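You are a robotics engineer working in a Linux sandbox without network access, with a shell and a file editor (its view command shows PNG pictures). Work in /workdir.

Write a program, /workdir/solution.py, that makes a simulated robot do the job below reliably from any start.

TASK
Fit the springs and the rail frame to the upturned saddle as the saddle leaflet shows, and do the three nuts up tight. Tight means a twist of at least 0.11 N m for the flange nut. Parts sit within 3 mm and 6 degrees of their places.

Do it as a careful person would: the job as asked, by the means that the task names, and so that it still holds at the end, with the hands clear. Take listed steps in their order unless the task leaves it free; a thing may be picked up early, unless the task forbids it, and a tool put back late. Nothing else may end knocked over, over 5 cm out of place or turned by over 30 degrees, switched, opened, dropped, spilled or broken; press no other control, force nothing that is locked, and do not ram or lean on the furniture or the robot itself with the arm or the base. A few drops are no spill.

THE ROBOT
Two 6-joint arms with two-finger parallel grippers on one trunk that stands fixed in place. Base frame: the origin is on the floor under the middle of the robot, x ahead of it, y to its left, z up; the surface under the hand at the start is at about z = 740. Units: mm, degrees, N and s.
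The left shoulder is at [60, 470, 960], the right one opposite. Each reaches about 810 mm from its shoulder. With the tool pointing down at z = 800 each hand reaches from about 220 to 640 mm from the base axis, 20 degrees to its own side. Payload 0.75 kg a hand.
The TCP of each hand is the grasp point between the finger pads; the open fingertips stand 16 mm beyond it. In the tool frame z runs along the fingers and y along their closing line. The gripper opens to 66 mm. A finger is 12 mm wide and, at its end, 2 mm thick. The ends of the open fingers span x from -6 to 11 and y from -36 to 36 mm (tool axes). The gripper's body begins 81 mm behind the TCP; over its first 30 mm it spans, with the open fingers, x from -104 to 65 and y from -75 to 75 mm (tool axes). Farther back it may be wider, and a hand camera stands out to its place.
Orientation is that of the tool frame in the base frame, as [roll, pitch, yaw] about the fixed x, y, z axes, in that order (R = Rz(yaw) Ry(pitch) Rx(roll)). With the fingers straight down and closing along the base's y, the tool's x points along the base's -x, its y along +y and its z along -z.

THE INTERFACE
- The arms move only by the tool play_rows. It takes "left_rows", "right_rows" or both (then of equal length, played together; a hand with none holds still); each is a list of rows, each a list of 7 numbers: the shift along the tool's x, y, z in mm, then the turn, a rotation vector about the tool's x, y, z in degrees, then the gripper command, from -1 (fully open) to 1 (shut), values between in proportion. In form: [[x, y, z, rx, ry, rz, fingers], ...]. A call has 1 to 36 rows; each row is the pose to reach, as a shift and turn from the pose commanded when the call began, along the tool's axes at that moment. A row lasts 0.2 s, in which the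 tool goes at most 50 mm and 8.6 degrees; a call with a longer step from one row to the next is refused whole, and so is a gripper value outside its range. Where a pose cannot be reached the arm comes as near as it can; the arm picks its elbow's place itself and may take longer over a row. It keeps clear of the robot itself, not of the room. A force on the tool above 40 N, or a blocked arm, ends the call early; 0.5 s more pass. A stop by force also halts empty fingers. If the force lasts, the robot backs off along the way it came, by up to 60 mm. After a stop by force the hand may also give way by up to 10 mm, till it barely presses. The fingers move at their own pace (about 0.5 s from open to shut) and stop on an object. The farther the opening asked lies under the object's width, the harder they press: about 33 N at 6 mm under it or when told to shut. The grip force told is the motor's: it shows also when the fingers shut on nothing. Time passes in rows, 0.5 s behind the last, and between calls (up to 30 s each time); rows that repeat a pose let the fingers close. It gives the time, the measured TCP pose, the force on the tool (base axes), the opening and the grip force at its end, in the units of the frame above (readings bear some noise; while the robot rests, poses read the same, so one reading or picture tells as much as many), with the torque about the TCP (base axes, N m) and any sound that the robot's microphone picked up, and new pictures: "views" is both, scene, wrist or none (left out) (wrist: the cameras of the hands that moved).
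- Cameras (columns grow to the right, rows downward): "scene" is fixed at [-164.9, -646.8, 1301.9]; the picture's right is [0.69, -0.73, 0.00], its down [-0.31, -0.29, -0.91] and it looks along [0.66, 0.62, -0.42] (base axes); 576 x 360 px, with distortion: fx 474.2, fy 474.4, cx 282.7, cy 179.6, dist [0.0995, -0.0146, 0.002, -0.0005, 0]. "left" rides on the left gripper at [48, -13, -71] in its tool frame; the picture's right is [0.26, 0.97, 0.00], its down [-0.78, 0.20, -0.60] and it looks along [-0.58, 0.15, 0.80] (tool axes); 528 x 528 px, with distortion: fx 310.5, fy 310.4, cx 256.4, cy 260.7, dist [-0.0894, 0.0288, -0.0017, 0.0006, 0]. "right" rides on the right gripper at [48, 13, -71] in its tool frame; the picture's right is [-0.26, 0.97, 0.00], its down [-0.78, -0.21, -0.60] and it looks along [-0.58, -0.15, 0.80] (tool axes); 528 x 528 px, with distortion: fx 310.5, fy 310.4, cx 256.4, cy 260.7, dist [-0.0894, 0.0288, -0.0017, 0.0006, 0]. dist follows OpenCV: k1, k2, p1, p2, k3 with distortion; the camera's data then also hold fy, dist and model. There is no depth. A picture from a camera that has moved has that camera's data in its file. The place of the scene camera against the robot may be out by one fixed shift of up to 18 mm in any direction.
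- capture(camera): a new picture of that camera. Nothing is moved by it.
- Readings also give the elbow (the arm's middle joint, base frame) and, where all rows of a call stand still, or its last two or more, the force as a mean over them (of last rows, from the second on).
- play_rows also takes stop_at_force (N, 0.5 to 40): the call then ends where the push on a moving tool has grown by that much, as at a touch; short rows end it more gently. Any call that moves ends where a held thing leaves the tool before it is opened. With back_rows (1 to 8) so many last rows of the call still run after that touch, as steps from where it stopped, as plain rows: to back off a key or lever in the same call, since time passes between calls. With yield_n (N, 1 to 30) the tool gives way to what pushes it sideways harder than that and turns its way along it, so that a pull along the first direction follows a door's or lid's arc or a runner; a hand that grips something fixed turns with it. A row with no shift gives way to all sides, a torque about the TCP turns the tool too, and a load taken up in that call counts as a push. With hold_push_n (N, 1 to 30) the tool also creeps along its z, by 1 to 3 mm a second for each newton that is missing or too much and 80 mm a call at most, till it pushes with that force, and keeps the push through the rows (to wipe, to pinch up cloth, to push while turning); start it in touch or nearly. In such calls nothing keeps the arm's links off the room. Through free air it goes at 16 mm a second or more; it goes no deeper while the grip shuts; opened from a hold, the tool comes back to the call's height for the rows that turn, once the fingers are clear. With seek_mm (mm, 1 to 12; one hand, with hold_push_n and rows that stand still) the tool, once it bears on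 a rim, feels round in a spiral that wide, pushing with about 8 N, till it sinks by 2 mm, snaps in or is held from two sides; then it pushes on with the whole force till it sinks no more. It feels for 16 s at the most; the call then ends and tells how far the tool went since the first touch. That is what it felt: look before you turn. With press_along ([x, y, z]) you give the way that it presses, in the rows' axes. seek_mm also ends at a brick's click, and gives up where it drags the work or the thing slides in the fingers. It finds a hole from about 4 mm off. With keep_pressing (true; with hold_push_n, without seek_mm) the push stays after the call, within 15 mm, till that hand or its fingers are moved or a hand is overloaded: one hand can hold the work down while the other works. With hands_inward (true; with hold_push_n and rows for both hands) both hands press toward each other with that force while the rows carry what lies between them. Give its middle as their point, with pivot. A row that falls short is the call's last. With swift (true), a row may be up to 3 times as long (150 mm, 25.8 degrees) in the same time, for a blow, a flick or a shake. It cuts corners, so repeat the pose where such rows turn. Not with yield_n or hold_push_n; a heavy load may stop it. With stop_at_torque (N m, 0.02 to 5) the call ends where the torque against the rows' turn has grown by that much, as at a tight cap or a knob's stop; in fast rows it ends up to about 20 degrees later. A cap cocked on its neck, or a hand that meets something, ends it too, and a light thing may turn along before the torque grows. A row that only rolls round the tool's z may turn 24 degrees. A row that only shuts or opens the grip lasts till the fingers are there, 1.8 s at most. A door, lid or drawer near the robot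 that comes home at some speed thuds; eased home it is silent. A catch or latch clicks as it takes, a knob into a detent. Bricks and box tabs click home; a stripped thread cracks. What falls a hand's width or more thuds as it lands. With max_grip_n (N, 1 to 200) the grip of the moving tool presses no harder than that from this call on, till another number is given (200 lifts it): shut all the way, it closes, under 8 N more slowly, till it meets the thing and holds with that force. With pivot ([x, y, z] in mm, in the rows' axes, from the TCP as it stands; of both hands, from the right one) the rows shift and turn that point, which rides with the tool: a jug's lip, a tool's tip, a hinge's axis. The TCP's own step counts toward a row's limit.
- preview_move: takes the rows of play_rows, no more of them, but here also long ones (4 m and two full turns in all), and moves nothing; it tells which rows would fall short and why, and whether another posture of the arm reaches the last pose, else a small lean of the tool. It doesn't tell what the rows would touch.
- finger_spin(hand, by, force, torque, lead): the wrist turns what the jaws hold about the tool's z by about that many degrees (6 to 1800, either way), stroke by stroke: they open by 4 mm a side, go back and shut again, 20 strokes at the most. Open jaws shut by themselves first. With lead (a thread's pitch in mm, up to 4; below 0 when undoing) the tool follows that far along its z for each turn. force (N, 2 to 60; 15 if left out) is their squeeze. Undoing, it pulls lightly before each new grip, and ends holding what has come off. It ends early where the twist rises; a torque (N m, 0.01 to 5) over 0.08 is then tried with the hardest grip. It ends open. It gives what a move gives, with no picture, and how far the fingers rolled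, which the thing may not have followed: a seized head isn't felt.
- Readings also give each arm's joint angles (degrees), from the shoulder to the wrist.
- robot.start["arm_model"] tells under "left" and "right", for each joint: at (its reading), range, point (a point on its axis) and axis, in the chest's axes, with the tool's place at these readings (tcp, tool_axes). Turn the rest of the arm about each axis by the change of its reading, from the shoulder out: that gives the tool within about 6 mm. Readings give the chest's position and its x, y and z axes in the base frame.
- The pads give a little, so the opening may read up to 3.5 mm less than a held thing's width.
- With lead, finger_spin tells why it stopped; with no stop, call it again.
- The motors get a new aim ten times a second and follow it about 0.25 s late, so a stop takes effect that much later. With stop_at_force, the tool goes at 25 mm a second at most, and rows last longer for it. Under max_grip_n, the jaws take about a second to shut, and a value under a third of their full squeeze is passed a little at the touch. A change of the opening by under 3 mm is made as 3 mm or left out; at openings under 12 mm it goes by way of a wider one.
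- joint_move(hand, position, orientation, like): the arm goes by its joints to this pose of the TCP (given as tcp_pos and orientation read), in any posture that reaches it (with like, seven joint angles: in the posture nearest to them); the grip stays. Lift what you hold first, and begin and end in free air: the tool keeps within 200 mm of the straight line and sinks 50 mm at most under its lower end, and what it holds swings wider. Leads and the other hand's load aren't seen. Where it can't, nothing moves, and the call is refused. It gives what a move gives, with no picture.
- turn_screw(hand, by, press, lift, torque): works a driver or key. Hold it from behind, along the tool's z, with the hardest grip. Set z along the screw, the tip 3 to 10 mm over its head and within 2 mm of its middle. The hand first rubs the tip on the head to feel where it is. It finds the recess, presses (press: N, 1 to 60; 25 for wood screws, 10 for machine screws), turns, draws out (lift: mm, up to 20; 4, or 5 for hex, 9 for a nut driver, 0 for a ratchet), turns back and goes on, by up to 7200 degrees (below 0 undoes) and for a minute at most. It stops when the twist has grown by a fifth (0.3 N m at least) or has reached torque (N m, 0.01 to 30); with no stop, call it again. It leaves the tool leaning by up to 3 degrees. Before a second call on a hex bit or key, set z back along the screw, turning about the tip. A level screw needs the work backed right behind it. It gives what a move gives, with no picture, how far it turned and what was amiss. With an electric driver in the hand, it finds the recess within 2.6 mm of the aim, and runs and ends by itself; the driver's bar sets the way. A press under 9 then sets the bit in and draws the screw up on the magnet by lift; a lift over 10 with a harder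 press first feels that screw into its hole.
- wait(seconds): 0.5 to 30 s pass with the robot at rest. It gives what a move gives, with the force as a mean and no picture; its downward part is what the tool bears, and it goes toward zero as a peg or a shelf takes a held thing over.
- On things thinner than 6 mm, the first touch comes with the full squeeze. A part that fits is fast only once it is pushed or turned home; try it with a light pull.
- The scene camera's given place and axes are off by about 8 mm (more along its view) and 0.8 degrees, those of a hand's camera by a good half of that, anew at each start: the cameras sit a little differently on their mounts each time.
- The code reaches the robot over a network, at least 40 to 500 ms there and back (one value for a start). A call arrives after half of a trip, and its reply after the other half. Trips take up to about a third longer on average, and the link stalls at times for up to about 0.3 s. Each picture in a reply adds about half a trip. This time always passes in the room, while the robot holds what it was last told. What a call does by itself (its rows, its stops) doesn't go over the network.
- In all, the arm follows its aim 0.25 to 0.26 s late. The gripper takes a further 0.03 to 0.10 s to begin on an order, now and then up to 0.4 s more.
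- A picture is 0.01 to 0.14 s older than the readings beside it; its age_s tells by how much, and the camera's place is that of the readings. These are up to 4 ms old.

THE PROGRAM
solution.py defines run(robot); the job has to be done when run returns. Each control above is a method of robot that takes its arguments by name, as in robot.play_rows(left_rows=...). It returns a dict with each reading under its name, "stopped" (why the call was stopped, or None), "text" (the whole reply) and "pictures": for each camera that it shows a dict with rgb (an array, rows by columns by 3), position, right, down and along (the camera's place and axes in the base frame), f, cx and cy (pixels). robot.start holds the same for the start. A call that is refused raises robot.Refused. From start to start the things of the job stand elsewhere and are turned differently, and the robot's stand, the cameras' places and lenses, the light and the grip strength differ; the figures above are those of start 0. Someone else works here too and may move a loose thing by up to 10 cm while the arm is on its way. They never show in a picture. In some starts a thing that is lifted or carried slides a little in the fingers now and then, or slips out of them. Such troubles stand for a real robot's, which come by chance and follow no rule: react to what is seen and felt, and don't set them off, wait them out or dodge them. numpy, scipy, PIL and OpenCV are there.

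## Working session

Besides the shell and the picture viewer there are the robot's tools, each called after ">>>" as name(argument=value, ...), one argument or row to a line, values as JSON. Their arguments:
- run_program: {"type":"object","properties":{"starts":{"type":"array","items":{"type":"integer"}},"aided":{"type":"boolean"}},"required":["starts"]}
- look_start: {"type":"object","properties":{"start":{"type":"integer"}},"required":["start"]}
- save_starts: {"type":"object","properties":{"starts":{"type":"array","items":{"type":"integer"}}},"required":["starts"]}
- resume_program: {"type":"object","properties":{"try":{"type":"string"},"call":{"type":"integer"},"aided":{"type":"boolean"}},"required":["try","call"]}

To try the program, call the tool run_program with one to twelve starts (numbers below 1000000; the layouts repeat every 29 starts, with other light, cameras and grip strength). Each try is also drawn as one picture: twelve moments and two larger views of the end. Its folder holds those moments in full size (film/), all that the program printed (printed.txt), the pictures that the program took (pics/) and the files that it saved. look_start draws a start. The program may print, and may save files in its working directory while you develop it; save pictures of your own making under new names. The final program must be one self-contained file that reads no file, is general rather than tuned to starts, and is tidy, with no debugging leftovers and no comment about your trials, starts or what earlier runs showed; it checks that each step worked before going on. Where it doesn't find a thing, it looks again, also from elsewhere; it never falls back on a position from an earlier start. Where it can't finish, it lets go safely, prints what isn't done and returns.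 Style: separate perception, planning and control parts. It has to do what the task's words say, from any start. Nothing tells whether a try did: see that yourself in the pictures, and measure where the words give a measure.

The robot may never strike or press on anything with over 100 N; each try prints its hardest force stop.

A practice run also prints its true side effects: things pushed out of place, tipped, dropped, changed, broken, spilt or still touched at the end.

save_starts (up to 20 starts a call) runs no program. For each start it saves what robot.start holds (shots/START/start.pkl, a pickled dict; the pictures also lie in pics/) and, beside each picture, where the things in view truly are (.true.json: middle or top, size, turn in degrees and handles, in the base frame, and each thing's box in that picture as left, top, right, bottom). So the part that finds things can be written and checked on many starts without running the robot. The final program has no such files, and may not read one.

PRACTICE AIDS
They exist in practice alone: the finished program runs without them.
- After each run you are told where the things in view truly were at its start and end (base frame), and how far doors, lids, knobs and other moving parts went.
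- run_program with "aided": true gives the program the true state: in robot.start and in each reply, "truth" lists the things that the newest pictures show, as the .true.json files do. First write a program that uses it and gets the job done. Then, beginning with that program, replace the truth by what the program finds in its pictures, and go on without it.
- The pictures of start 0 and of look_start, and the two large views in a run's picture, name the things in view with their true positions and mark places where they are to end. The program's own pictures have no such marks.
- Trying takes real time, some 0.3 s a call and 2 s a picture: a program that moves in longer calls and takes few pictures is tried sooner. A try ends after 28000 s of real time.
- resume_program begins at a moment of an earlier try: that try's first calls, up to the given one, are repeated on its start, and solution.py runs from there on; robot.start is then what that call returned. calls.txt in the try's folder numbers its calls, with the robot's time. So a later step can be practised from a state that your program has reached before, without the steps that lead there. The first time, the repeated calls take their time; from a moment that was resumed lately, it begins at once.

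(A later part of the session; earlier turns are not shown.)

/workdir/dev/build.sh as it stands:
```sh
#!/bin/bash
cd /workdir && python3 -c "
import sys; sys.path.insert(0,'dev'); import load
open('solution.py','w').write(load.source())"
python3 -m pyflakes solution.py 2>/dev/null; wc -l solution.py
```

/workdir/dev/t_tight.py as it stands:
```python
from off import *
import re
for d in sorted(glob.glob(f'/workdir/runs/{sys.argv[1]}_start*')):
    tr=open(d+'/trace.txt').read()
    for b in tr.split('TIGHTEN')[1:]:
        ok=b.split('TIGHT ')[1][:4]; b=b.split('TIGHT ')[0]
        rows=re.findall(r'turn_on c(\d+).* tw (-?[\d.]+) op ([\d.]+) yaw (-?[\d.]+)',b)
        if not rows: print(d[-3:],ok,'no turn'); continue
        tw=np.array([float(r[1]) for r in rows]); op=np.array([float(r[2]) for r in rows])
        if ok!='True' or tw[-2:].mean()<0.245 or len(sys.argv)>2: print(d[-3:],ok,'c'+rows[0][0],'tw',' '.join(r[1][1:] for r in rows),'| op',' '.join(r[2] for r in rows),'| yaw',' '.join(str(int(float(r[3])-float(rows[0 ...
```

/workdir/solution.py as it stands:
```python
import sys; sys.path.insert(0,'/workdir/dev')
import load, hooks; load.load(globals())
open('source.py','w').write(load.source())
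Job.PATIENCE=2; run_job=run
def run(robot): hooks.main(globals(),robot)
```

```bash
cd /workdir && dev/build.sh; cd dev; python3 t_tight.py 051 all; cd ..; grep -n "STEP tighten" runs/051_start291/trace.txt; awk '/STEP tighten 3/,/STEP tighten 2/' runs/051_start291/trace.txt | grep -v "see#\|fit(" | cut -c1-200 | sed -n 1,260p
```

```text
2681 solution.py
291 Fals c309 tw .12 .13 .13 .12 .13 .15 .09 | op 13.4 13.5 13.7 13.8 14.0 14.3 14.6 | yaw 0 -2 -6 -9 -12 -15 -18
291 Fals c336 tw .14 .13 .17 .10 .14 .12 | op 13.4 13.7 13.8 14.0 14.4 14.6 | yaw 0 -3 -5 -9 -12 -15
291 Fals c357 tw .17 .15 .15 .10 .09 | op 13.7 13.9 14.2 14.4 14.7 | yaw 0 -3 -6 -9 -12
291 True c381 tw .14 .15 .14 .09 .09 .05 | op 13.4 13.7 13.9 14.0 14.4 14.6 | yaw 0 -2 -5 -9 -12 -15
291 True c438 tw .11 .11 .15 .16 .14 .13 .17 .18 .17 .21 .18 .20 .25 .27 | op 13.4 13.4 13.4 13.4 13.4 13.4 13.4 13.4 13.4 13.4 13.4 13.4 13.4 13.5 | yaw 0 -2 -5 -8 -11 -14 -17 -20 -23 -26 -29 -32 -35 -38
291 True c485 tw .09 .16 .20 .22 .20 .25 .20 | op 13.4 13.4 13.4 13.5 13.7 13.8 14.2 | yaw 0 -2 -5 -7 -10 -13 -17
732:STEP tighten 3 c211 t558 rt739
1030:STEP tighten 2 c388 t1024 rt1939
1149:STEP tighten 1 c453 t1227 rt2413
STEP tighten 3 c211 t558 rt739
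STROKES right pitch 27 75..15 cost 8.0 nut [60.0 76.0 104.9]
  r c212 t562 rt741 tip [34.1 78.3 135.9] err [0.3 -0.8 0.1 -0.1 0.0 0.1] q [44 -33 42 3 56 -4] F [-4 -4 -1] tw -0.00 op 25.4
  r c213 t564 rt743 tip [34.9 79.5 125.2] err [0.9 0.3 2.7 0.3 -0.3 -0.2] q [44 -32 43 3 54 -3] F [6 5 1] tw -0.04 op 25.4
  r c214 t566 rt745 tip [33.2 79.7 111.3] err [0.3 0.3 -0.1 0.1 0.0 0.1] q [44 -32 45 1 52 1] F [5 6 -0] tw 0.01 op 25.4
  r c215 t569 rt759 tip [33.5 79.5 111.5] err [0.5 0.1 0.2 0.2 0.0 -0.0] q [49 -28 37 -15 61 39] F [2 3 0] tw 0.03 op 13.3
  STROKE whole True yaw 15 height 8.10 aside [-0.0 -0.3]
  r c216 t572 rt764 tip [31.7 77.8 109.9] err [-1.3 -1.4 -1.4 -0.3 0.1 -0.0] q [39 -28 37 20 61 -42] F [-7 -6 -1] tw 0.03 op 27.3
  r c217 t576 rt780 tip [32.4 79.1 110.3] err [-0.5 -0.2 -0.8 -0.1 0.2 -0.3] q [49 -28 37 -15 61 40] F [2 0 -0] tw 0.01 op 13.3
  STROKE whole True yaw 15 height 8.00 aside [-0.0 -0.3]
  r c218 t579 rt787 tip [33.0 79.4 110.8] err [0.0 0.1 -0.2 -0.2 0.0 0.1] q [39 -27 36 20 61 -42] F [7 6 0] tw 0.07 op 27.3
  r c219 t582 rt804 tip [33.1 79.3 112.4] err [0.2 -0.1 1.5 0.1 -0.0 -0.2] q [49 -28 37 -15 61 40] F [-11 -11 0] tw 0.01 op 13.3
  STROKE whole True yaw 15 height 7.79 aside [-0.0 -0.3]
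  r c220 t586 rt816 tip [33.7 79.5 113.6] err [0.6 0.2 2.7 0.0 -0.3 0.1] q [39 -28 37 20 61 -42] F [8 6 1] tw 0.04 op 27.3
  r c221 t588 rt817 tip [32.4 79.1 110.3] err [-0.6 -0.2 -0.5 -0.0 0.2 -0.2] q [39 -28 37 20 61 -42] F [-9 -8 -2] tw -0.01 op 27.3
  r c222 t592 rt836 tip [33.0 79.4 110.4] err [0.0 0.1 -0.3 0.3 0.1 -0.0] q [49 -28 37 -15 61 40] F [-6 -8 -1] tw 0.07 op 13.3
  STROKE whole True yaw 15 height 7.58 aside [-0.0 -0.3]
  r c223 t596 rt844 tip [32.4 78.7 111.1] err [-0.5 -0.5 0.5 -0.2 0.0 0.2] q [39 -28 37 20 61 -42] F [-6 -4 -2] tw -0.05 op 27.3
  r c224 t600 rt863 tip [33.1 79.9 110.8] err [-0.2 0.5 0.2 0.2 -0.0 0.1] q [49 -28 37 -15 61 40] F [-7 -8 0] tw 0.02 op 13.3
  STROKE whole True yaw 15 height 7.38 aside [0.2 0.0]
  r c225 t603 rt872 tip [34.3 78.0 110.8] err [1.0 -1.4 0.2 -0.2 0.0 -0.4] q [39 -27 36 20 61 -42] F [-1 -1 -0] tw -0.00 op 27.3
  r c226 t607 rt885 tip [34.5 79.9 111.1] err [1.2 0.4 0.8 0.2 0.2 -0.1] q [49 -27 36 -15 61 39] F [6 9 1] tw 0.01 op 13.3
  STROKE whole True yaw 15 height 7.17 aside [0.2 0.0]
  r c227 t610 rt892 tip [34.0 79.6 108.9] err [0.6 0.0 -1.3 0.0 -0.2 -0.3] q [39 -27 37 20 60 -42] F [12 9 0] tw 0.03 op 27.3
  r c228 t614 rt905 tip [33.8 79.5 110.1] err [0.4 -0.1 0.0 0.1 0.2 0.1] q [49 -27 37 -15 61 39] F [1 0 -0] tw 0.01 op 13.3
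  STROKE whole True yaw 15 height 6.96 aside [0.2 0.0]
  r c229 t616 rt909 tip [32.3 78.4 108.9] err [-1.1 -1.1 -1.2 -0.3 0.1 -0.0] q [39 -28 37 20 61 -42] F [-8 -7 -2] tw -0.05 op 27.3
  r c230 t620 rt921 tip [32.6 79.4 109.0] err [-0.7 -0.2 -0.8 0.1 0.3 0.1] q [49 -28 37 -15 61 39] F [-10 -13 0] tw -0.01 op 13.3
  STROKE whole True yaw 15 height 6.75 aside [0.2 0.0]
  r c231 t624 rt929 tip [34.5 78.6 109.4] err [1.0 -1.0 -0.5 -0.2 0.0 0.1] q [39 -27 36 20 61 -43] F [2 1 -1] tw -0.06 op 27.3
  r c232 t628 rt947 tip [34.4 79.8 108.8] err [0.4 0.2 -0.9 0.0 0.0 0.0] q [49 -27 36 -15 61 40] F [7 8 0] tw 0.03 op 13.3
  STROKE whole True yaw 15 height 6.54 aside [0.2 -0.1]
  r c233 t632 rt952 tip [34.0 78.0 109.0] err [-0.0 -1.6 -0.7 -0.1 -0.1 -0.1] q [39 -28 37 20 61 -42] F [-11 -9 -2] tw -0.02 op 27.3
  r c234 t635 rt966 tip [33.4 80.0 109.8] err [-0.6 0.3 0.4 0.1 0.1 -0.2] q [49 -27 36 -15 61 40] F [-9 -10 0] tw -0.05 op 13.3
  STROKE whole True yaw 15 height 6.33 aside [0.2 -0.1]
  r c235 t639 rt971 tip [34.3 80.3 110.7] err [0.2 0.6 1.3 0.2 -0.1 -0.1] q [39 -27 36 20 61 -42] F [4 4 0] tw -0.04 op 27.3
  r c236 t642 rt985 tip [34.9 79.9 110.5] err [0.8 0.2 1.3 0.3 -0.1 -0.1] q [49 -27 36 -15 61 40] F [-5 -7 -0] tw -0.03 op 13.3
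  STROKE whole True yaw 15 height 6.13 aside [0.2 -0.1]
  r c237 t646 rt991 tip [33.2 78.4 108.2] err [-0.8 -1.2 -1.0 -0.2 0.0 0.0] q [39 -27 37 20 61 -42] F [-5 -5 -2] tw 0.01 op 27.3
  r c238 t650 rt1009 tip [33.4 79.8 108.3] err [-1.3 0.3 -0.8 -0.0 0.5 -0.0] q [49 -27 36 -15 62 39] F [-1 -0 -0] tw 0.06 op 13.3
  STROKE whole True yaw 15 height 5.92 aside [0.2 0.0]
  r c239 t654 rt1015 tip [36.2 80.0 111.6] err [1.4 0.4 2.5 0.2 -0.2 -0.1] q [39 -27 35 20 61 -42] F [7 6 2] tw 0.06 op 27.3
  r c240 t655 rt1016 tip [35.6 79.9 109.0] err [0.7 0.2 -0.0 0.2 -0.1 -0.2] q [39 -27 36 20 61 -42] F [-1 -1 -2] tw 0.03 op 27.3
  r c241 t659 rt1031 tip [35.5 80.0 108.7] err [0.6 0.3 -0.1 0.1 -0.2 -0.0] q [49 -27 36 -15 61 40] F [6 7 -0] tw 0.06 op 13.3
  STROKE whole True yaw 15 height 5.71 aside [0.2 0.0]
  r c242 t662 rt1036 tip [35.7 80.5 111.0] err [0.7 0.9 2.2 -0.0 -0.3 0.0] q [39 -27 35 20 61 -42] F [5 5 0] tw 0.03 op 27.3
  r c243 t664 rt1037 tip [35.9 79.2 108.5] err [1.0 -0.5 -0.4 0.1 -0.2 0.0] q [39 -27 36 20 61 -43] F [4 4 -1] tw 0.02 op 27.3
  r c244 t668 rt1052 tip [34.9 79.9 108.1] err [0.1 0.2 -0.5 0.1 0.2 -0.2] q [49 -27 36 -15 61 40] F [7 8 1] tw -0.02 op 13.3
  STROKE whole True yaw 14 height 5.50 aside [0.2 0.0]
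  r c245 t671 rt1058 tip [35.8 79.3 107.6] err [0.9 -0.3 -1.0 -0.1 -0.1 -0.2] q [39 -27 36 20 61 -42] F [12 9 1] tw 0.04 op 27.3
  r c246 t674 rt1074 tip [35.6 80.1 107.7] err [0.5 0.2 -0.7 0.1 -0.0 0.1] q [49 -27 36 -15 61 39] F [4 5 -0] tw 0.02 op 13.3
  STROKE whole True yaw 15 height 5.29 aside [0.1 -0.0]
  r c247 t678 rt1080 tip [36.2 79.4 107.5] err [1.0 -0.5 -0.9 -0.1 -0.2 0.0] q [39 -27 36 20 61 -42] F [13 11 0] tw -0.00 op 27.3
  r c248 t681 rt1093 tip [35.5 79.9 107.0] err [0.4 -0.1 -1.2 -0.0 0.1 -0.1] q [49 -27 36 -15 61 39] F [13 16 3] tw -0.01 op 13.3
  STROKE whole True yaw 15 height 5.09 aside [0.1 -0.0]
  r c249 t684 rt1100 tip [36.4 79.1 107.9] err [1.2 -0.8 -0.3 -0.1 -0.1 -0.3] q [39 -27 36 20 61 -42] F [4 3 -1] tw 0.02 op 27.3
  r c250 t688 rt1113 tip [35.9 79.9 107.6] err [0.8 -0.1 -0.3 0.2 0.1 -0.1] q [49 -27 36 -15 61 39] F [-1 -2 1] tw 0.03 op 13.3
  STROKE whole True yaw 15 height 4.88 aside [0.1 -0.0]
  r c251 t691 rt1116 tip [34.9 80.6 107.8] err [-0.3 0.6 -0.2 -0.0 -0.1 0.1] q [39 -27 36 20 61 -42] F [8 6 -0] tw 0.04 op 27.3
  r c252 t694 rt1128 tip [36.1 80.0 107.3] err [1.0 0.0 -0.4 0.1 0.0 -0.2] q [49 -27 36 -15 61 39] F [-5 -7 0] tw 0.03 op 13.3
  STROKE whole True yaw 15 height 4.67 aside [0.1 -0.0]
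  r c253 t697 rt1134 tip [35.7 80.2 110.9] err [0.5 0.2 3.1 0.1 -0.1 0.0] q [39 -27 35 20 62 -42] F [-12 -11 -1] tw -0.02 op 27.3
  r c254 t699 rt1136 tip [36.2 80.1 102.7] err [0.4 0.2 -5.1 -0.3 0.1 -0.1] q [39 -26 35 20 61 -42] F [8 6 -1] tw -0.01 op 27.3
  r c255 t701 rt1137 tip [35.7 79.5 102.1] err [-0.1 -0.4 -5.6 -0.3 0.2 0.0] q [39 -26 35 20 61 -42] F [10 8 0] tw 0.04 op 27.3
  r c256 t704 rt1148 tip [34.8 79.3 103.6] err [-0.8 -0.6 -4.1 0.0 0.4 0.1] q [49 -27 36 -15 61 39] F [-8 -8 -1] tw -0.04 op 15.6
  STROKE whole True yaw 15 height 4.46 aside [0.1 -0.1]
  r c257 t708 rt1155 tip [37.0 78.9 110.6] err [1.1 -1.0 3.0 -0.1 -0.3 -0.1] q [39 -27 35 20 62 -42] F [-4 -4 0] tw -0.01 op 26.7
  r c258 t710 rt1156 tip [37.0 80.1 107.7] err [1.1 0.1 0.1 0.2 -0.1 -0.2] q [39 -27 35 20 61 -42] F [8 5 0] tw 0.05 op 26.7
  r c259 t714 rt1178 tip [36.6 79.8 107.8] err [0.7 -0.2 0.4 0.2 -0.1 -0.1] q [49 -27 36 -15 61 39] F [-1 -2 1] tw 0.04 op 13.3
  STROKE whole True yaw 15 height 4.25 aside [0.1 -0.1]
  r c260 t717 rt1182 tip [35.8 79.7 106.9] err [0.0 -0.2 -0.5 -0.3 0.1 0.2] q [39 -26 35 20 62 -42] F [-7 -6 -3] tw -0.04 op 27.3
  r c261 t721 rt1199 tip [36.6 80.0 106.9] err [0.8 0.0 -0.3 -0.1 0.1 -0.0] q [49 -26 35 -15 61 39] F [12 14 4] tw 0.09 op 13.3
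  STROKE whole True yaw 15 height 4.04 aside [0.1 -0.1]
  r c262 t724 rt1207 tip [37.0 78.6 106.4] err [1.0 -1.3 -0.8 0.0 -0.3 -0.2] q [39 -27 36 20 61 -43] F [13 10 1] tw 0.01 op 27.3
  r c263 t728 rt1223 tip [36.1 79.6 106.4] err [-0.2 -0.2 -0.5 0.2 0.1 0.1] q [49 -27 36 -15 61 39] F [-2 -3 0] tw -0.01 op 13.3
  STROKE whole True yaw 15 height 3.84 aside [0.2 -0.0]
  r c264 t732 rt1231 tip [36.7 78.9 106.3] err [0.3 -0.7 -0.5 -0.3 0.1 -0.1] q [39 -26 35 20 62 -42] F [-4 -2 -2] tw 0.00 op 27.3
  r c265 t736 rt1249 tip [36.4 79.7 105.9] err [0.1 -0.1 -0.8 0.0 0.4 -0.0] q [49 -26 35 -15 62 39] F [4 3 0] tw -0.00 op 13.3
  STROKE whole True yaw 15 height 3.63 aside [0.2 -0.0]
  r c266 t739 rt1254 tip [35.9 79.7 109.4] err [-0.5 0.1 2.7 -0.2 -0.2 -0.2] q [39 -27 35 20 61 -42] F [-12 -10 -2] tw -0.02 op 27.3
  r c267 t741 rt1256 tip [36.7 80.1 107.3] err [0.4 0.4 0.6 -0.1 -0.0 0.2] q [39 -26 35 20 62 -42] F [-8 -6 -1] tw 0.01 op 27.3
  r c268 t745 rt1274 tip [38.0 79.9 107.5] err [1.7 0.1 1.0 0.0 0.1 0.1] q [49 -26 35 -15 62 39] F [-4 -3 0] tw 0.03 op 13.3
  STROKE whole True yaw 15 height 3.42 aside [0.2 -0.0]
  r c269 t748 rt1281 tip [36.9 78.6 108.3] err [0.6 -1.1 1.8 -0.1 -0.0 -0.1] q [39 -27 35 20 62 -42] F [-12 -10 -2] tw 0.01 op 27.3
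  r c270 t752 rt1300 tip [37.2 80.1 108.3] err [0.2 0.5 1.8 0.3 -0.1 -0.0] q [49 -27 35 -15 61 39] F [-0 -0 -1] tw 0.07 op 13.3
  STROKE whole True yaw 15 height 3.21 aside [0.1 -0.1]
  r c271 t755 rt1303 tip [38.4 79.3 111.2] err [1.2 -0.5 4.8 0.1 -0.3 -0.1] q [39 -27 35 20 61 -42] F [-6 -4 1] tw 0.01 op 27.2
  r c272 t757 rt1304 tip [36.8 78.1 100.6] err [-0.2 -1.5 -5.7 -0.4 0.4 0.0] q [39 -26 35 20 61 -42] F [8 5 -1] tw 0.04 op 27.2
  r c273 t759 rt1305 tip [38.4 79.7 103.8] err [1.2 -0.0 -2.4 -0.1 -0.2 -0.1] q [39 -26 35 20 61 -42] F [3 2 -2] tw 0.00 op 27.2
  r c274 t762 rt1321 tip [37.4 79.9 103.8] err [0.4 0.2 -2.4 -0.1 0.3 -0.1] q [49 -26 35 -15 62 39] F [-3 -5 -0] tw -0.07 op 13.3
  STROKE whole True yaw 15 height 3.00 aside [0.1 -0.1]
  r c275 t766 rt1327 tip [37.4 79.4 105.1] err [0.3 -0.2 -1.0 -0.1 -0.1 -0.2] q [39 -26 35 20 61 -42] F [4 5 0] tw 0.01 op 27.3
  r c276 t769 rt1341 tip [37.5 79.8 104.9] err [0.4 0.1 -1.0 0.1 0.2 -0.1] q [49 -26 35 -15 61 39] F [-2 -3 0] tw 0.01 op 13.3
  STROKE whole True yaw 15 height 2.79 aside [0.1 -0.1]
  r c277 t772 rt1345 tip [36.8 78.5 105.7] err [-0.4 -1.2 -0.2 -0.1 -0.0 0.1] q [39 -26 36 20 61 -43] F [-3 -3 -2] tw 0.02 op 27.3
  r c278 t776 rt1361 tip [36.7 79.7 105.4] err [-0.4 -0.1 -0.2 0.2 0.2 -0.1] q [49 -27 36 -15 61 39] F [-2 -2 0] tw -0.02 op 13.3
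  STROKE whole True yaw 15 height 2.58 aside [0.1 -0.1]
  r c279 t779 rt1366 tip [37.8 79.6 105.9] err [0.6 -0.2 0.3 -0.1 -0.2 -0.0] q [39 -26 35 20 61 -42] F [13 10 1] tw 0.01 op 27.3
  r c280 t782 rt1382 tip [37.1 79.9 106.1] err [-0.3 -0.0 0.7 0.2 0.1 0.2] q [49 -27 36 -15 61 39] F [-7 -9 -0] tw 0.11 op 13.3
  STROKE whole True yaw 15 height 2.38 aside [0.1 -0.0]
  r c281 t786 rt1391 tip [37.7 79.1 104.3] err [0.2 -0.8 -1.2 -0.2 0.2 -0.2] q [39 -26 35 20 62 -42] F [-3 -2 -1] tw 0.04 op 27.3
  r c282 t790 rt1406 tip [37.1 79.7 104.4] err [-0.3 -0.3 -0.9 -0.1 0.4 -0.0] q [49 -26 35 -15 62 39] F [3 3 0] tw 0.03 op 13.3
  STROKE whole True yaw 15 height 2.17 aside [0.1 -0.0]
  r c283 t792 rt1410 tip [37.1 79.5 106.1] err [-0.4 -0.4 0.8 -0.2 0.0 0.1] q [39 -26 35 20 62 -42] F [-12 -10 -2] tw -0.01 op 27.3
  r c284 t796 rt1426 tip [37.4 80.0 105.5] err [-0.1 -0.1 0.4 0.1 0.1 0.0] q [49 -26 35 -15 61 39] F [-2 -3 1] tw -0.04 op 13.3
  STROKE whole True yaw 15 height 1.96 aside [0.1 -0.0]
  r c285 t799 rt1431 tip [38.6 79.2 103.3] err [1.0 -0.7 -1.7 -0.2 -0.1 -0.1] q [39 -26 35 20 61 -42] F [7 6 -1] tw 0.03 op 27.3
  r c286 t804 rt1449 tip [37.5 79.5 104.5] err [-0.1 -0.3 -0.4 0.2 0.2 -0.0] q [49 -26 35 -15 61 39] F [-10 -12 -0] tw 0.04 op 13.3
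  STROKE whole True yaw 15 height 1.75 aside [0.1 -0.1]
  r c287 t808 rt1457 tip [37.7 80.2 109.1] err [0.0 0.3 4.2 -0.0 -0.2 0.0] q [39 -26 35 20 62 -42] F [-14 -12 -1] tw 0.03 op 27.3
  r c288 t810 rt1458 tip [36.7 78.9 102.1] err [-0.8 -1.0 -2.8 -0.4 0.2 0.1] q [39 -26 35 20 62 -42] F [-10 -8 -3] tw 0.02 op 27.3
  r c289 t811 rt1459 tip [38.5 80.1 103.8] err [0.8 0.2 -1.1 -0.0 -0.2 -0.3] q [39 -26 35 20 61 -42] F [12 10 -0] tw -0.03 op 27.3
  r c290 t815 rt1479 tip [38.3 79.5 103.6] err [0.7 -0.5 -1.0 0.1 0.1 -0.1] q [49 -26 35 -15 61 39] F [3 2 -1] tw 0.02 op 13.3
  STROKE whole True yaw 15 height 1.54 aside [0.1 -0.1]
  r c291 t818 rt1486 tip [38.8 79.2 105.1] err [1.1 -0.8 0.4 -0.1 -0.3 -0.1] q [39 -26 35 20 61 -42] F [7 6 0] tw 0.02 op 27.3
  r c292 t822 rt1506 tip [37.9 79.3 105.1] err [0.7 0.3 0.4 0.2 0.1 0.0] q [49 -26 36 -15 61 39] F [-3 -3 0] tw 0.02 op 13.3
  STROKE whole True yaw 15 height 1.33 aside [0.1 0.0]
  r c293 t825 rt1512 tip [38.1 78.2 103.3] err [0.8 -0.9 -1.3 -0.2 -0.0 -0.1] q [39 -26 35 20 61 -42] F [9 8 1] tw 0.01 op 27.3
  r c294 t830 rt1533 tip [37.4 79.5 102.9] err [0.0 0.6 -1.6 0.2 0.2 -0.0] q [49 -26 36 -15 61 39] F [13 13 -0] tw -0.05 op 13.3
  STROKE whole True yaw 15 height 1.13 aside [0.0 -0.0]
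  r c295 t834 rt1541 tip [37.7 77.0 104.3] err [0.4 -1.8 -0.0 -0.4 0.0 -0.2] q [39 -26 36 20 61 -42] F [-8 -7 -2] tw 0.00 op 27.3
  r c296 t840 rt1567 tip [36.2 79.2 103.7] err [-1.1 0.3 -0.6 -0.1 0.0 0.2] q [49 -27 36 -15 61 39] F [12 14 3] tw -0.02 op 13.3
  STROKE whole True yaw 15 height 0.92 aside [0.1 0.0]
  r c297 t843 rt1575 tip [37.5 79.3 103.3] err [0.0 0.2 -0.9 -0.0 -0.3 -0.1] q [39 -26 35 20 61 -43] F [12 10 1] tw 0.01 op 27.2
  r c298 t848 rt1589 tip [37.2 79.5 102.3] err [-0.2 0.3 -1.3 -0.1 0.2 0.5] q [49 -26 36 -15 61 39] F [8 8 0] tw 0.05 op 13.3
  STROKE whole True yaw 15 height 0.71 aside [0.1 -0.0]
  r c299 t851 rt1596 tip [38.3 78.9 107.1] err [0.8 -0.4 3.4 -0.1 -0.3 0.0] q [39 -26 35 20 62 -43] F [-13 -11 -0] tw -0.00 op 27.3
  r c300 t853 rt1598 tip [36.8 79.0 102.1] err [-0.5 -0.5 -1.7 -0.1 0.2 0.2] q [39 -26 35 20 62 -43] F [-10 -8 -2] tw -0.04 op 27.3
   c301 TEXT {'swift': True, 'stop_at_torque': 0.13} stopped in row 12 (right hand): the torque grew by the amount asked; the commanded pose is now the measured one |  []
  r c301 t858 rt1616 tip [37.6 79.4 102.3] err [0.1 -0.2 -1.4 -0.6 -0.1 3.3] q [48 -27 37 -14 60 36] F [-2 -2 2] tw 0.11 op 13.4 STOPPED
  STROKE whole False yaw 18 height 0.50 aside [0.1 -0.0]
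  set_opening 27.0 c302 t859 rt1618 -> 27.4 gf 0.1
  r c303 t861 rt1619 tip [34.9 77.7 117.6] err [-2.3 -1.7 -6.7 -0.4 0.6 0.1] q [48 -28 36 -13 62 34] F [-6 -7 -4] tw -0.04 op 27.4
  jump r c304 t862 rt1620 tip [34.8 78.4 117.3] err [-0.0 0.7 -0.3 0.2 0.1 -0.0]
  r c305 t866 rt1622 tip [36.7 79.2 124.3] err [-0.8 -0.3 -3.4 -0.3 0.1 -0.1] q [39 -26 30 21 67 -45] F [4 4 -1] tw -0.04 op 27.4
  r c306 t868 rt1624 tip [37.6 80.0 116.9] err [0.1 0.5 2.3 -0.1 -0.2 0.1] q [39 -25 31 21 65 -46] F [6 5 0] tw 0.01 op 27.4
  r c307 t871 rt1626 tip [38.0 79.0 105.6] err [0.5 -0.5 2.0 0.1 -0.0 -0.2] q [38 -25 32 22 64 -48] F [6 4 1] tw -0.00 op 27.4
  TIGHTEN
  set_opening 0 c308 t872 rt1629 -> 13.3 gf 20.8
  turn_on c309 t873 rt1632 tw 0.12 op 13.4 yaw 78.0 F [11 8 3]
  turn_on c310 t874 rt1636 tw 0.13 op 13.5 yaw 75.2 F [14 10 4]
  turn_on c311 t875 rt1640 tw 0.13 op 13.7 yaw 71.7 F [15 12 3]
  turn_on c312 t876 rt1644 tw 0.12 op 13.8 yaw 68.7 F [14 12 3]
  turn_on c313 t877 rt1648 tw 0.13 op 14.0 yaw 65.8 F [15 12 2]
  turn_on c314 t878 rt1652 tw 0.15 op 14.3 yaw 62.8 F [15 13 2]
  turn_on c315 t879 rt1655 tw 0.09 op 14.6 yaw 59.5 F [14 13 2]
  set_opening 27.0 c316 t881 rt1660 -> 26.5 gf 0.2
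  r c317 t883 rt1661 tip [36.7 80.4 122.4] err [-1.4 -0.6 -4.4 -0.4 0.5 0.2] q [42 -30 39 12 58 -22] F [-7 -6 -3] tw -0.02 op 26.5
  r c318 t885 rt1662 tip [36.5 79.3 124.4] err [-0.8 -0.1 -3.1 -0.2 0.4 0.1] q [41 -30 39 12 57 -21] F [-7 -5 -3] tw 0.04 op 26.5
  r c319 t887 rt1664 tip [37.4 78.3 111.7] err [-0.0 -1.2 -2.8 -0.3 0.1 -0.0] q [41 -30 41 12 55 -22] F [8 7 -0] tw 0.04 op 26.5
  r c320 t889 rt1666 tip [37.9 80.5 104.9] err [0.1 0.7 1.4 0.2 -0.1 -0.1] q [40 -27 38 18 58 -36] F [11 10 0] tw 0.04 op 26.5
  TIGHT False
  r c321 t893 rt1679 tip [36.5 79.2 104.2] err [-1.2 -0.5 0.9 -0.0 0.3 0.1] q [49 -26 36 -15 61 39] F [2 2 1] tw 0.02 op 13.3
  STROKE whole True yaw 15 height 0.23 aside [0.0 -0.2]
  r c322 t897 rt1685 tip [38.1 79.8 103.0] err [0.3 0.0 -0.3 -0.1 -0.1 0.1] q [39 -26 35 20 61 -43] F [13 11 -0] tw 0.04 op 27.3
  r c323 t901 rt1697 tip [36.9 79.7 102.1] err [-0.7 0.1 -1.2 0.1 0.2 -0.3] q [49 -26 36 -15 61 40] F [11 14 3] tw -0.07 op 13.9
  STROKE whole True yaw 14 height 0.04 aside [0.1 -0.1]
  r c324 t905 rt1704 tip [37.8 78.9 103.2] err [0.1 -0.7 -0.2 -0.1 -0.1 -0.1] q [39 -26 36 20 61 -42] F [13 10 0] tw 0.02 op 26.8
  r c325 t909 rt1718 tip [36.4 79.4 103.3] err [-1.3 0.0 -0.2 0.1 0.5 -0.4] q [49 -26 35 -15 61 40] F [3 3 0] tw -0.10 op 14.0
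  STROKE whole True yaw 14 height 0.00 aside [0.1 0.0]
  r c326 t912 rt1723 tip [37.7 77.9 104.2] err [-0.0 -1.5 0.7 -0.1 0.1 -0.0] q [39 -26 36 20 61 -42] F [-11 -9 -2] tw -0.01 op 27.0
   c327 TEXT {'swift': True, 'stop_at_torque': 0.13} stopped in row 5 (right hand): the torque grew by the amount asked; the commanded pose is now the measured one |  []
  r c327 t915 rt1728 tip [37.4 78.6 104.6] err [1.0 -2.7 1.4 -0.2 0.3 48.0] q [41 -29 40 14 56 -27] F [-14 -10 -0] tw 0.06 op 13.3 STOPPED
  STROKE whole False yaw 63 height 0.00 aside [0.1 -0.0]
  set_opening 27.0 c328 t916 rt1732 -> 27.2 gf 0.0
  r c329 t918 rt1734 tip [36.2 78.8 121.3] err [-0.8 -0.0 -5.5 -0.2 0.5 0.2] q [41 -29 38 14 59 -27] F [-8 -7 -4] tw 0.03 op 27.2
  jump r c330 t919 rt1734 tip [36.4 78.9 120.5] err [0.2 0.1 -0.8 0.1 -0.1 -0.1]
  r c331 t921 rt1735 tip [39.0 79.3 123.4] err [1.2 -0.3 -3.9 -0.3 0.1 0.2] q [41 -29 38 14 59 -27] F [15 13 0] tw 0.02 op 27.2
  r c332 t923 rt1737 tip [37.7 77.8 111.6] err [-0.1 -1.8 -2.7 -0.2 -0.0 0.0] q [41 -30 40 14 56 -27] F [-2 -2 -3] tw 0.05 op 27.2
  r c333 t925 rt1738 tip [39.3 78.7 106.6] err [1.3 -1.3 3.2 0.1 -0.2 -0.3] q [41 -29 40 14 55 -26] F [3 2 -2] tw -0.03 op 27.2
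  r c334 t927 rt1739 tip [38.3 79.5 104.4] err [0.3 -0.4 1.1 -0.2 0.0 -0.1] q [41 -29 40 14 56 -27] F [-6 -5 -2] tw -0.02 op 27.2
  TIGHTEN
  set_opening 0 c335 t928 rt1742 -> 13.3 gf 21.2
  turn_on c336 t929 rt1746 tw 0.14 op 13.4 yaw 60.5 F [13 9 4]
  turn_on c337 t930 rt1751 tw 0.13 op 13.7 yaw 57.5 F [13 11 3]
  turn_on c338 t931 rt1756 tw 0.17 op 13.8 yaw 54.7 F [14 12 3]
  turn_on c339 t932 rt1759 tw 0.10 op 14.0 yaw 51.3 F [8 7 2]
  turn_on c340 t933 rt1763 tw 0.14 op 14.4 yaw 48.4 F [16 14 1]
  turn_on c341 t934 rt1767 tw 0.12 op 14.6 yaw 45.0 F [14 12 -0]
  set_opening 27.0 c342 t936 rt1772 -> 26.7 gf 0.1
  r c343 t938 rt1774 tip [37.2 80.3 122.8] err [-1.5 -0.5 -3.1 -0.2 0.2 -0.1] q [44 -31 42 2 55 -1] F [-1 -2 -4] tw -0.05 op 26.7
  r c344 t940 rt1774 tip [36.7 80.3 124.7] err [-1.1 0.4 -2.6 -0.1 0.2 0.1] q [44 -31 41 2 55 -1] F [3 3 -2] tw -0.05 op 26.7
  r c345 t941 rt1776 tip [36.7 81.0 115.7] err [-1.1 0.9 1.4 0.1 0.2 0.2] q [44 -31 42 2 54 -1] F [0 0 -2] tw -0.03 op 26.7
  r c346 t944 rt1778 tip [38.1 81.4 105.7] err [-0.3 1.5 2.3 0.2 -0.4 -0.3] q [42 -30 42 11 53 -20] F [12 10 1] tw 0.04 op 26.7
  r c347 t946 rt1779 tip [36.0 81.3 105.7] err [-2.2 1.5 2.4 -0.0 0.1 0.3] q [42 -30 42 11 54 -21] F [-7 -6 -0] tw 0.03 op 26.7
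  r c348 t947 rt1780 tip [37.7 80.7 102.1] err [-0.5 0.8 -1.2 -0.0 0.1 0.1] q [42 -29 41 11 54 -21] F [9 8 -0] tw 0.04 op 26.7
  TIGHT False
   c349 TEXT {'swift': True, 'stop_at_torque': 0.13} stopped in row 4 (right hand): the torque grew by the amount asked; the commanded pose is now the measured one |  []
  r c349 t949 rt1785 tip [38.0 79.9 102.0] err [0.7 -1.4 -1.1 -1.0 -0.6 41.2] q [42 -30 42 9 53 -18] F [-5 -6 0] tw 0.15 op 13.5 STOPPED
  STROKE whole False yaw 57 height 0.00 aside [-0.0 -0.1]
  set_opening 27.0 c350 t950 rt1788 -> 27.6 gf 0.0
  r c351 t952 rt1790 tip [37.3 80.1 117.4] err [-0.2 -0.1 -6.8 0.1 0.9 -0.2] q [42 -30 40 9 56 -18] F [5 4 -2] tw 0.01 op 27.6
  jump r c352 t953 rt1790 tip [37.5 80.4 116.9] err [0.2 0.3 -0.5 0.0 -0.1 -0.0]
  r c353 t955 rt1791 tip [36.2 79.3 124.5] err [-2.0 -0.5 -2.8 -0.2 0.3 0.0] q [42 -31 40 10 57 -18] F [-1 -1 -2] tw 0.01 op 27.6
  r c354 t957 rt1793 tip [37.9 80.7 114.9] err [-0.3 0.9 0.6 -0.2 0.1 0.2] q [42 -30 40 10 56 -19] F [-1 -2 -1] tw 0.02 op 27.6
  r c355 t959 rt1794 tip [36.8 80.8 102.1] err [-1.1 0.7 -1.2 -0.0 0.2 0.1] q [42 -29 42 11 53 -19] F [4 5 -1] tw 0.01 op 27.6
  TIGHTEN
  set_opening 0 c356 t960 rt1797 -> 13.4 gf 20.7
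  turn_on c357 t962 rt1802 tw 0.17 op 13.7 yaw 55.2 F [12 12 2]
  turn_on c358 t963 rt1806 tw 0.15 op 13.9 yaw 52.1 F [12 11 2]
  turn_on c359 t964 rt1810 tw 0.15 op 14.2 yaw 49.0 F [8 8 0]
  turn_on c360 t965 rt1813 tw 0.10 op 14.4 yaw 45.9 F [9 9 0]
  turn_on c361 t966 rt1817 tw 0.09 op 14.7 yaw 42.5 F [4 2 -0]
  set_opening 27.0 c362 t967 rt1820 -> 26.7 gf 0.1
  r c363 t969 rt1821 tip [39.0 80.7 121.8] err [0.5 -0.4 -2.3 -0.1 -0.1 -0.2] q [44 -31 41 0 54 3] F [10 8 -0] tw -0.00 op 26.7
  r c364 t970 rt1822 tip [38.7 80.5 124.4] err [0.7 0.4 -2.9 -0.0 -0.1 -0.1] q [44 -31 41 0 55 3] F [10 12 -0] tw 0.05 op 26.7
  r c365 t972 rt1823 tip [38.0 81.2 116.8] err [0.0 1.0 2.4 0.3 -0.1 -0.1] q [44 -31 42 1 53 3] F [-1 -1 -0] tw -0.00 op 26.7
  r c366 t975 rt1825 tip [37.7 80.2 105.2] err [-0.5 0.1 1.9 0.1 -0.1 0.1] q [43 -30 43 8 52 -13] F [-7 -6 -1] tw -0.02 op 26.7
  TIGHT False
  r c367 t980 rt1842 tip [38.6 80.1 103.9] err [0.4 0.0 0.7 0.1 0.2 -0.1] q [49 -26 35 -15 61 39] F [0 1 -0] tw -0.03 op 14.7
  STROKE whole True yaw 15 height 0.00 aside [-0.0 -0.1]
  r c368 t983 rt1845 tip [39.1 80.4 103.1] err [0.9 0.4 -0.2 -0.0 -0.2 -0.0] q [39 -26 34 20 61 -42] F [10 8 0] tw 0.02 op 26.7
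  r c369 t987 rt1860 tip [36.6 79.5 103.0] err [-1.2 -0.3 -0.2 -0.1 0.2 -0.0] q [49 -26 36 -15 61 39] F [-12 -13 1] tw -0.05 op 14.7
  STROKE whole True yaw 15 height 0.00 aside [0.1 0.0]
  r c370 t991 rt1866 tip [38.6 80.3 104.6] err [0.7 0.5 1.2 0.1 -0.2 -0.1] q [39 -26 35 20 61 -42] F [12 9 1] tw 0.00 op 26.7
  r c371 t996 rt1880 tip [37.8 79.8 104.0] err [-0.2 -0.3 0.7 0.2 0.1 -0.2] q [49 -26 35 -15 61 40] F [-7 -10 -1] tw -0.06 op 14.8
  STROKE whole True yaw 14 height 0.00 aside [0.2 0.1]
  r c372 t999 rt1887 tip [37.9 79.3 105.2] err [-0.2 -0.6 1.8 -0.2 -0.1 -0.2] q [39 -26 35 20 61 -42] F [-6 -5 -1] tw -0.01 op 26.8
   c373 TEXT {'swift': True, 'stop_at_torque': 0.13} stopped in row 6 (right hand): the torque grew by the amount asked; the commanded pose is now the measured one |  []
  r c373 t1002 rt1895 tip [38.1 80.0 104.1] err [1.1 -1.6 0.8 -0.4 -0.2 38.1] q [43 -30 43 8 53 -13] F [-7 -6 0] tw 0.10 op 13.4 STOPPED
  STROKE whole False yaw 53 height 0.00 aside [0.1 0.1]
  set_opening 27.0 c374 t1004 rt1899 -> 27.4 gf 0.0
  r c375 t1006 rt1900 tip [36.3 79.5 122.8] err [-1.5 -0.7 -3.4 -0.3 0.3 0.1] q [43 -31 41 8 56 -13] F [-8 -8 -3] tw 0.02 op 27.4
  jump r c376 t1007 rt1901 tip [36.6 79.7 123.2] err [0.3 0.2 0.3 0.1 -0.1 0.0]
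  r c377 t1008 rt1902 tip [37.4 80.0 125.2] err [-0.4 -0.1 -2.1 -0.1 0.2 0.1] q [42 -31 40 8 56 -14] F [7 5 -0] tw 0.01 op 27.4
  r c378 t1010 rt1903 tip [37.7 78.7 114.3] err [-0.2 -1.3 -0.0 -0.3 0.0 -0.2] q [42 -31 42 8 54 -14] F [-8 -7 -2] tw -0.05 op 27.4
  r c379 t1012 rt1905 tip [38.3 80.5 104.0] err [0.2 0.5 0.7 0.1 -0.0 -0.1] q [42 -30 42 8 53 -14] F [8 8 2] tw 0.01 op 27.4
  TIGHTEN
  set_opening 0 c380 t1014 rt1908 -> 13.4 gf 20.8
  turn_on c381 t1015 rt1912 tw 0.14 op 13.4 yaw 51.4 F [12 10 2]
  turn_on c382 t1016 rt1916 tw 0.15 op 13.7 yaw 48.8 F [14 11 3]
  turn_on c383 t1017 rt1920 tw 0.14 op 13.9 yaw 45.6 F [8 6 0]
  turn_on c384 t1018 rt1924 tw 0.09 op 14.0 yaw 42.3 F [-4 -4 0]
  turn_on c385 t1019 rt1928 tw 0.09 op 14.4 yaw 39.1 F [-7 -8 0]
  turn_on c386 t1020 rt1932 tw 0.05 op 14.6 yaw 36.0 F [-10 -10 -0]
  TIGHT True
  set_opening 27.0 c387 t1022 rt1937 -> 26.7 gf 0.0
  r c388 t1024 rt1939 tip [37.2 79.1 122.0] err [-0.4 -0.2 -4.7 -0.3 0.2 0.1] q [45 -31 41 -4 55 11] F [5 3 -3] tw -0.04 op 26.7
  ON SADDLE flange nut [-0.5 -0.5 1.0 -0.1 -0.6 16.9]
SAY c388 t1024 rt1939 The flange nut on the far stud is tight: the twist reads 0.15 N m.
STEP tighten 2 c388 t1024 rt1939
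```

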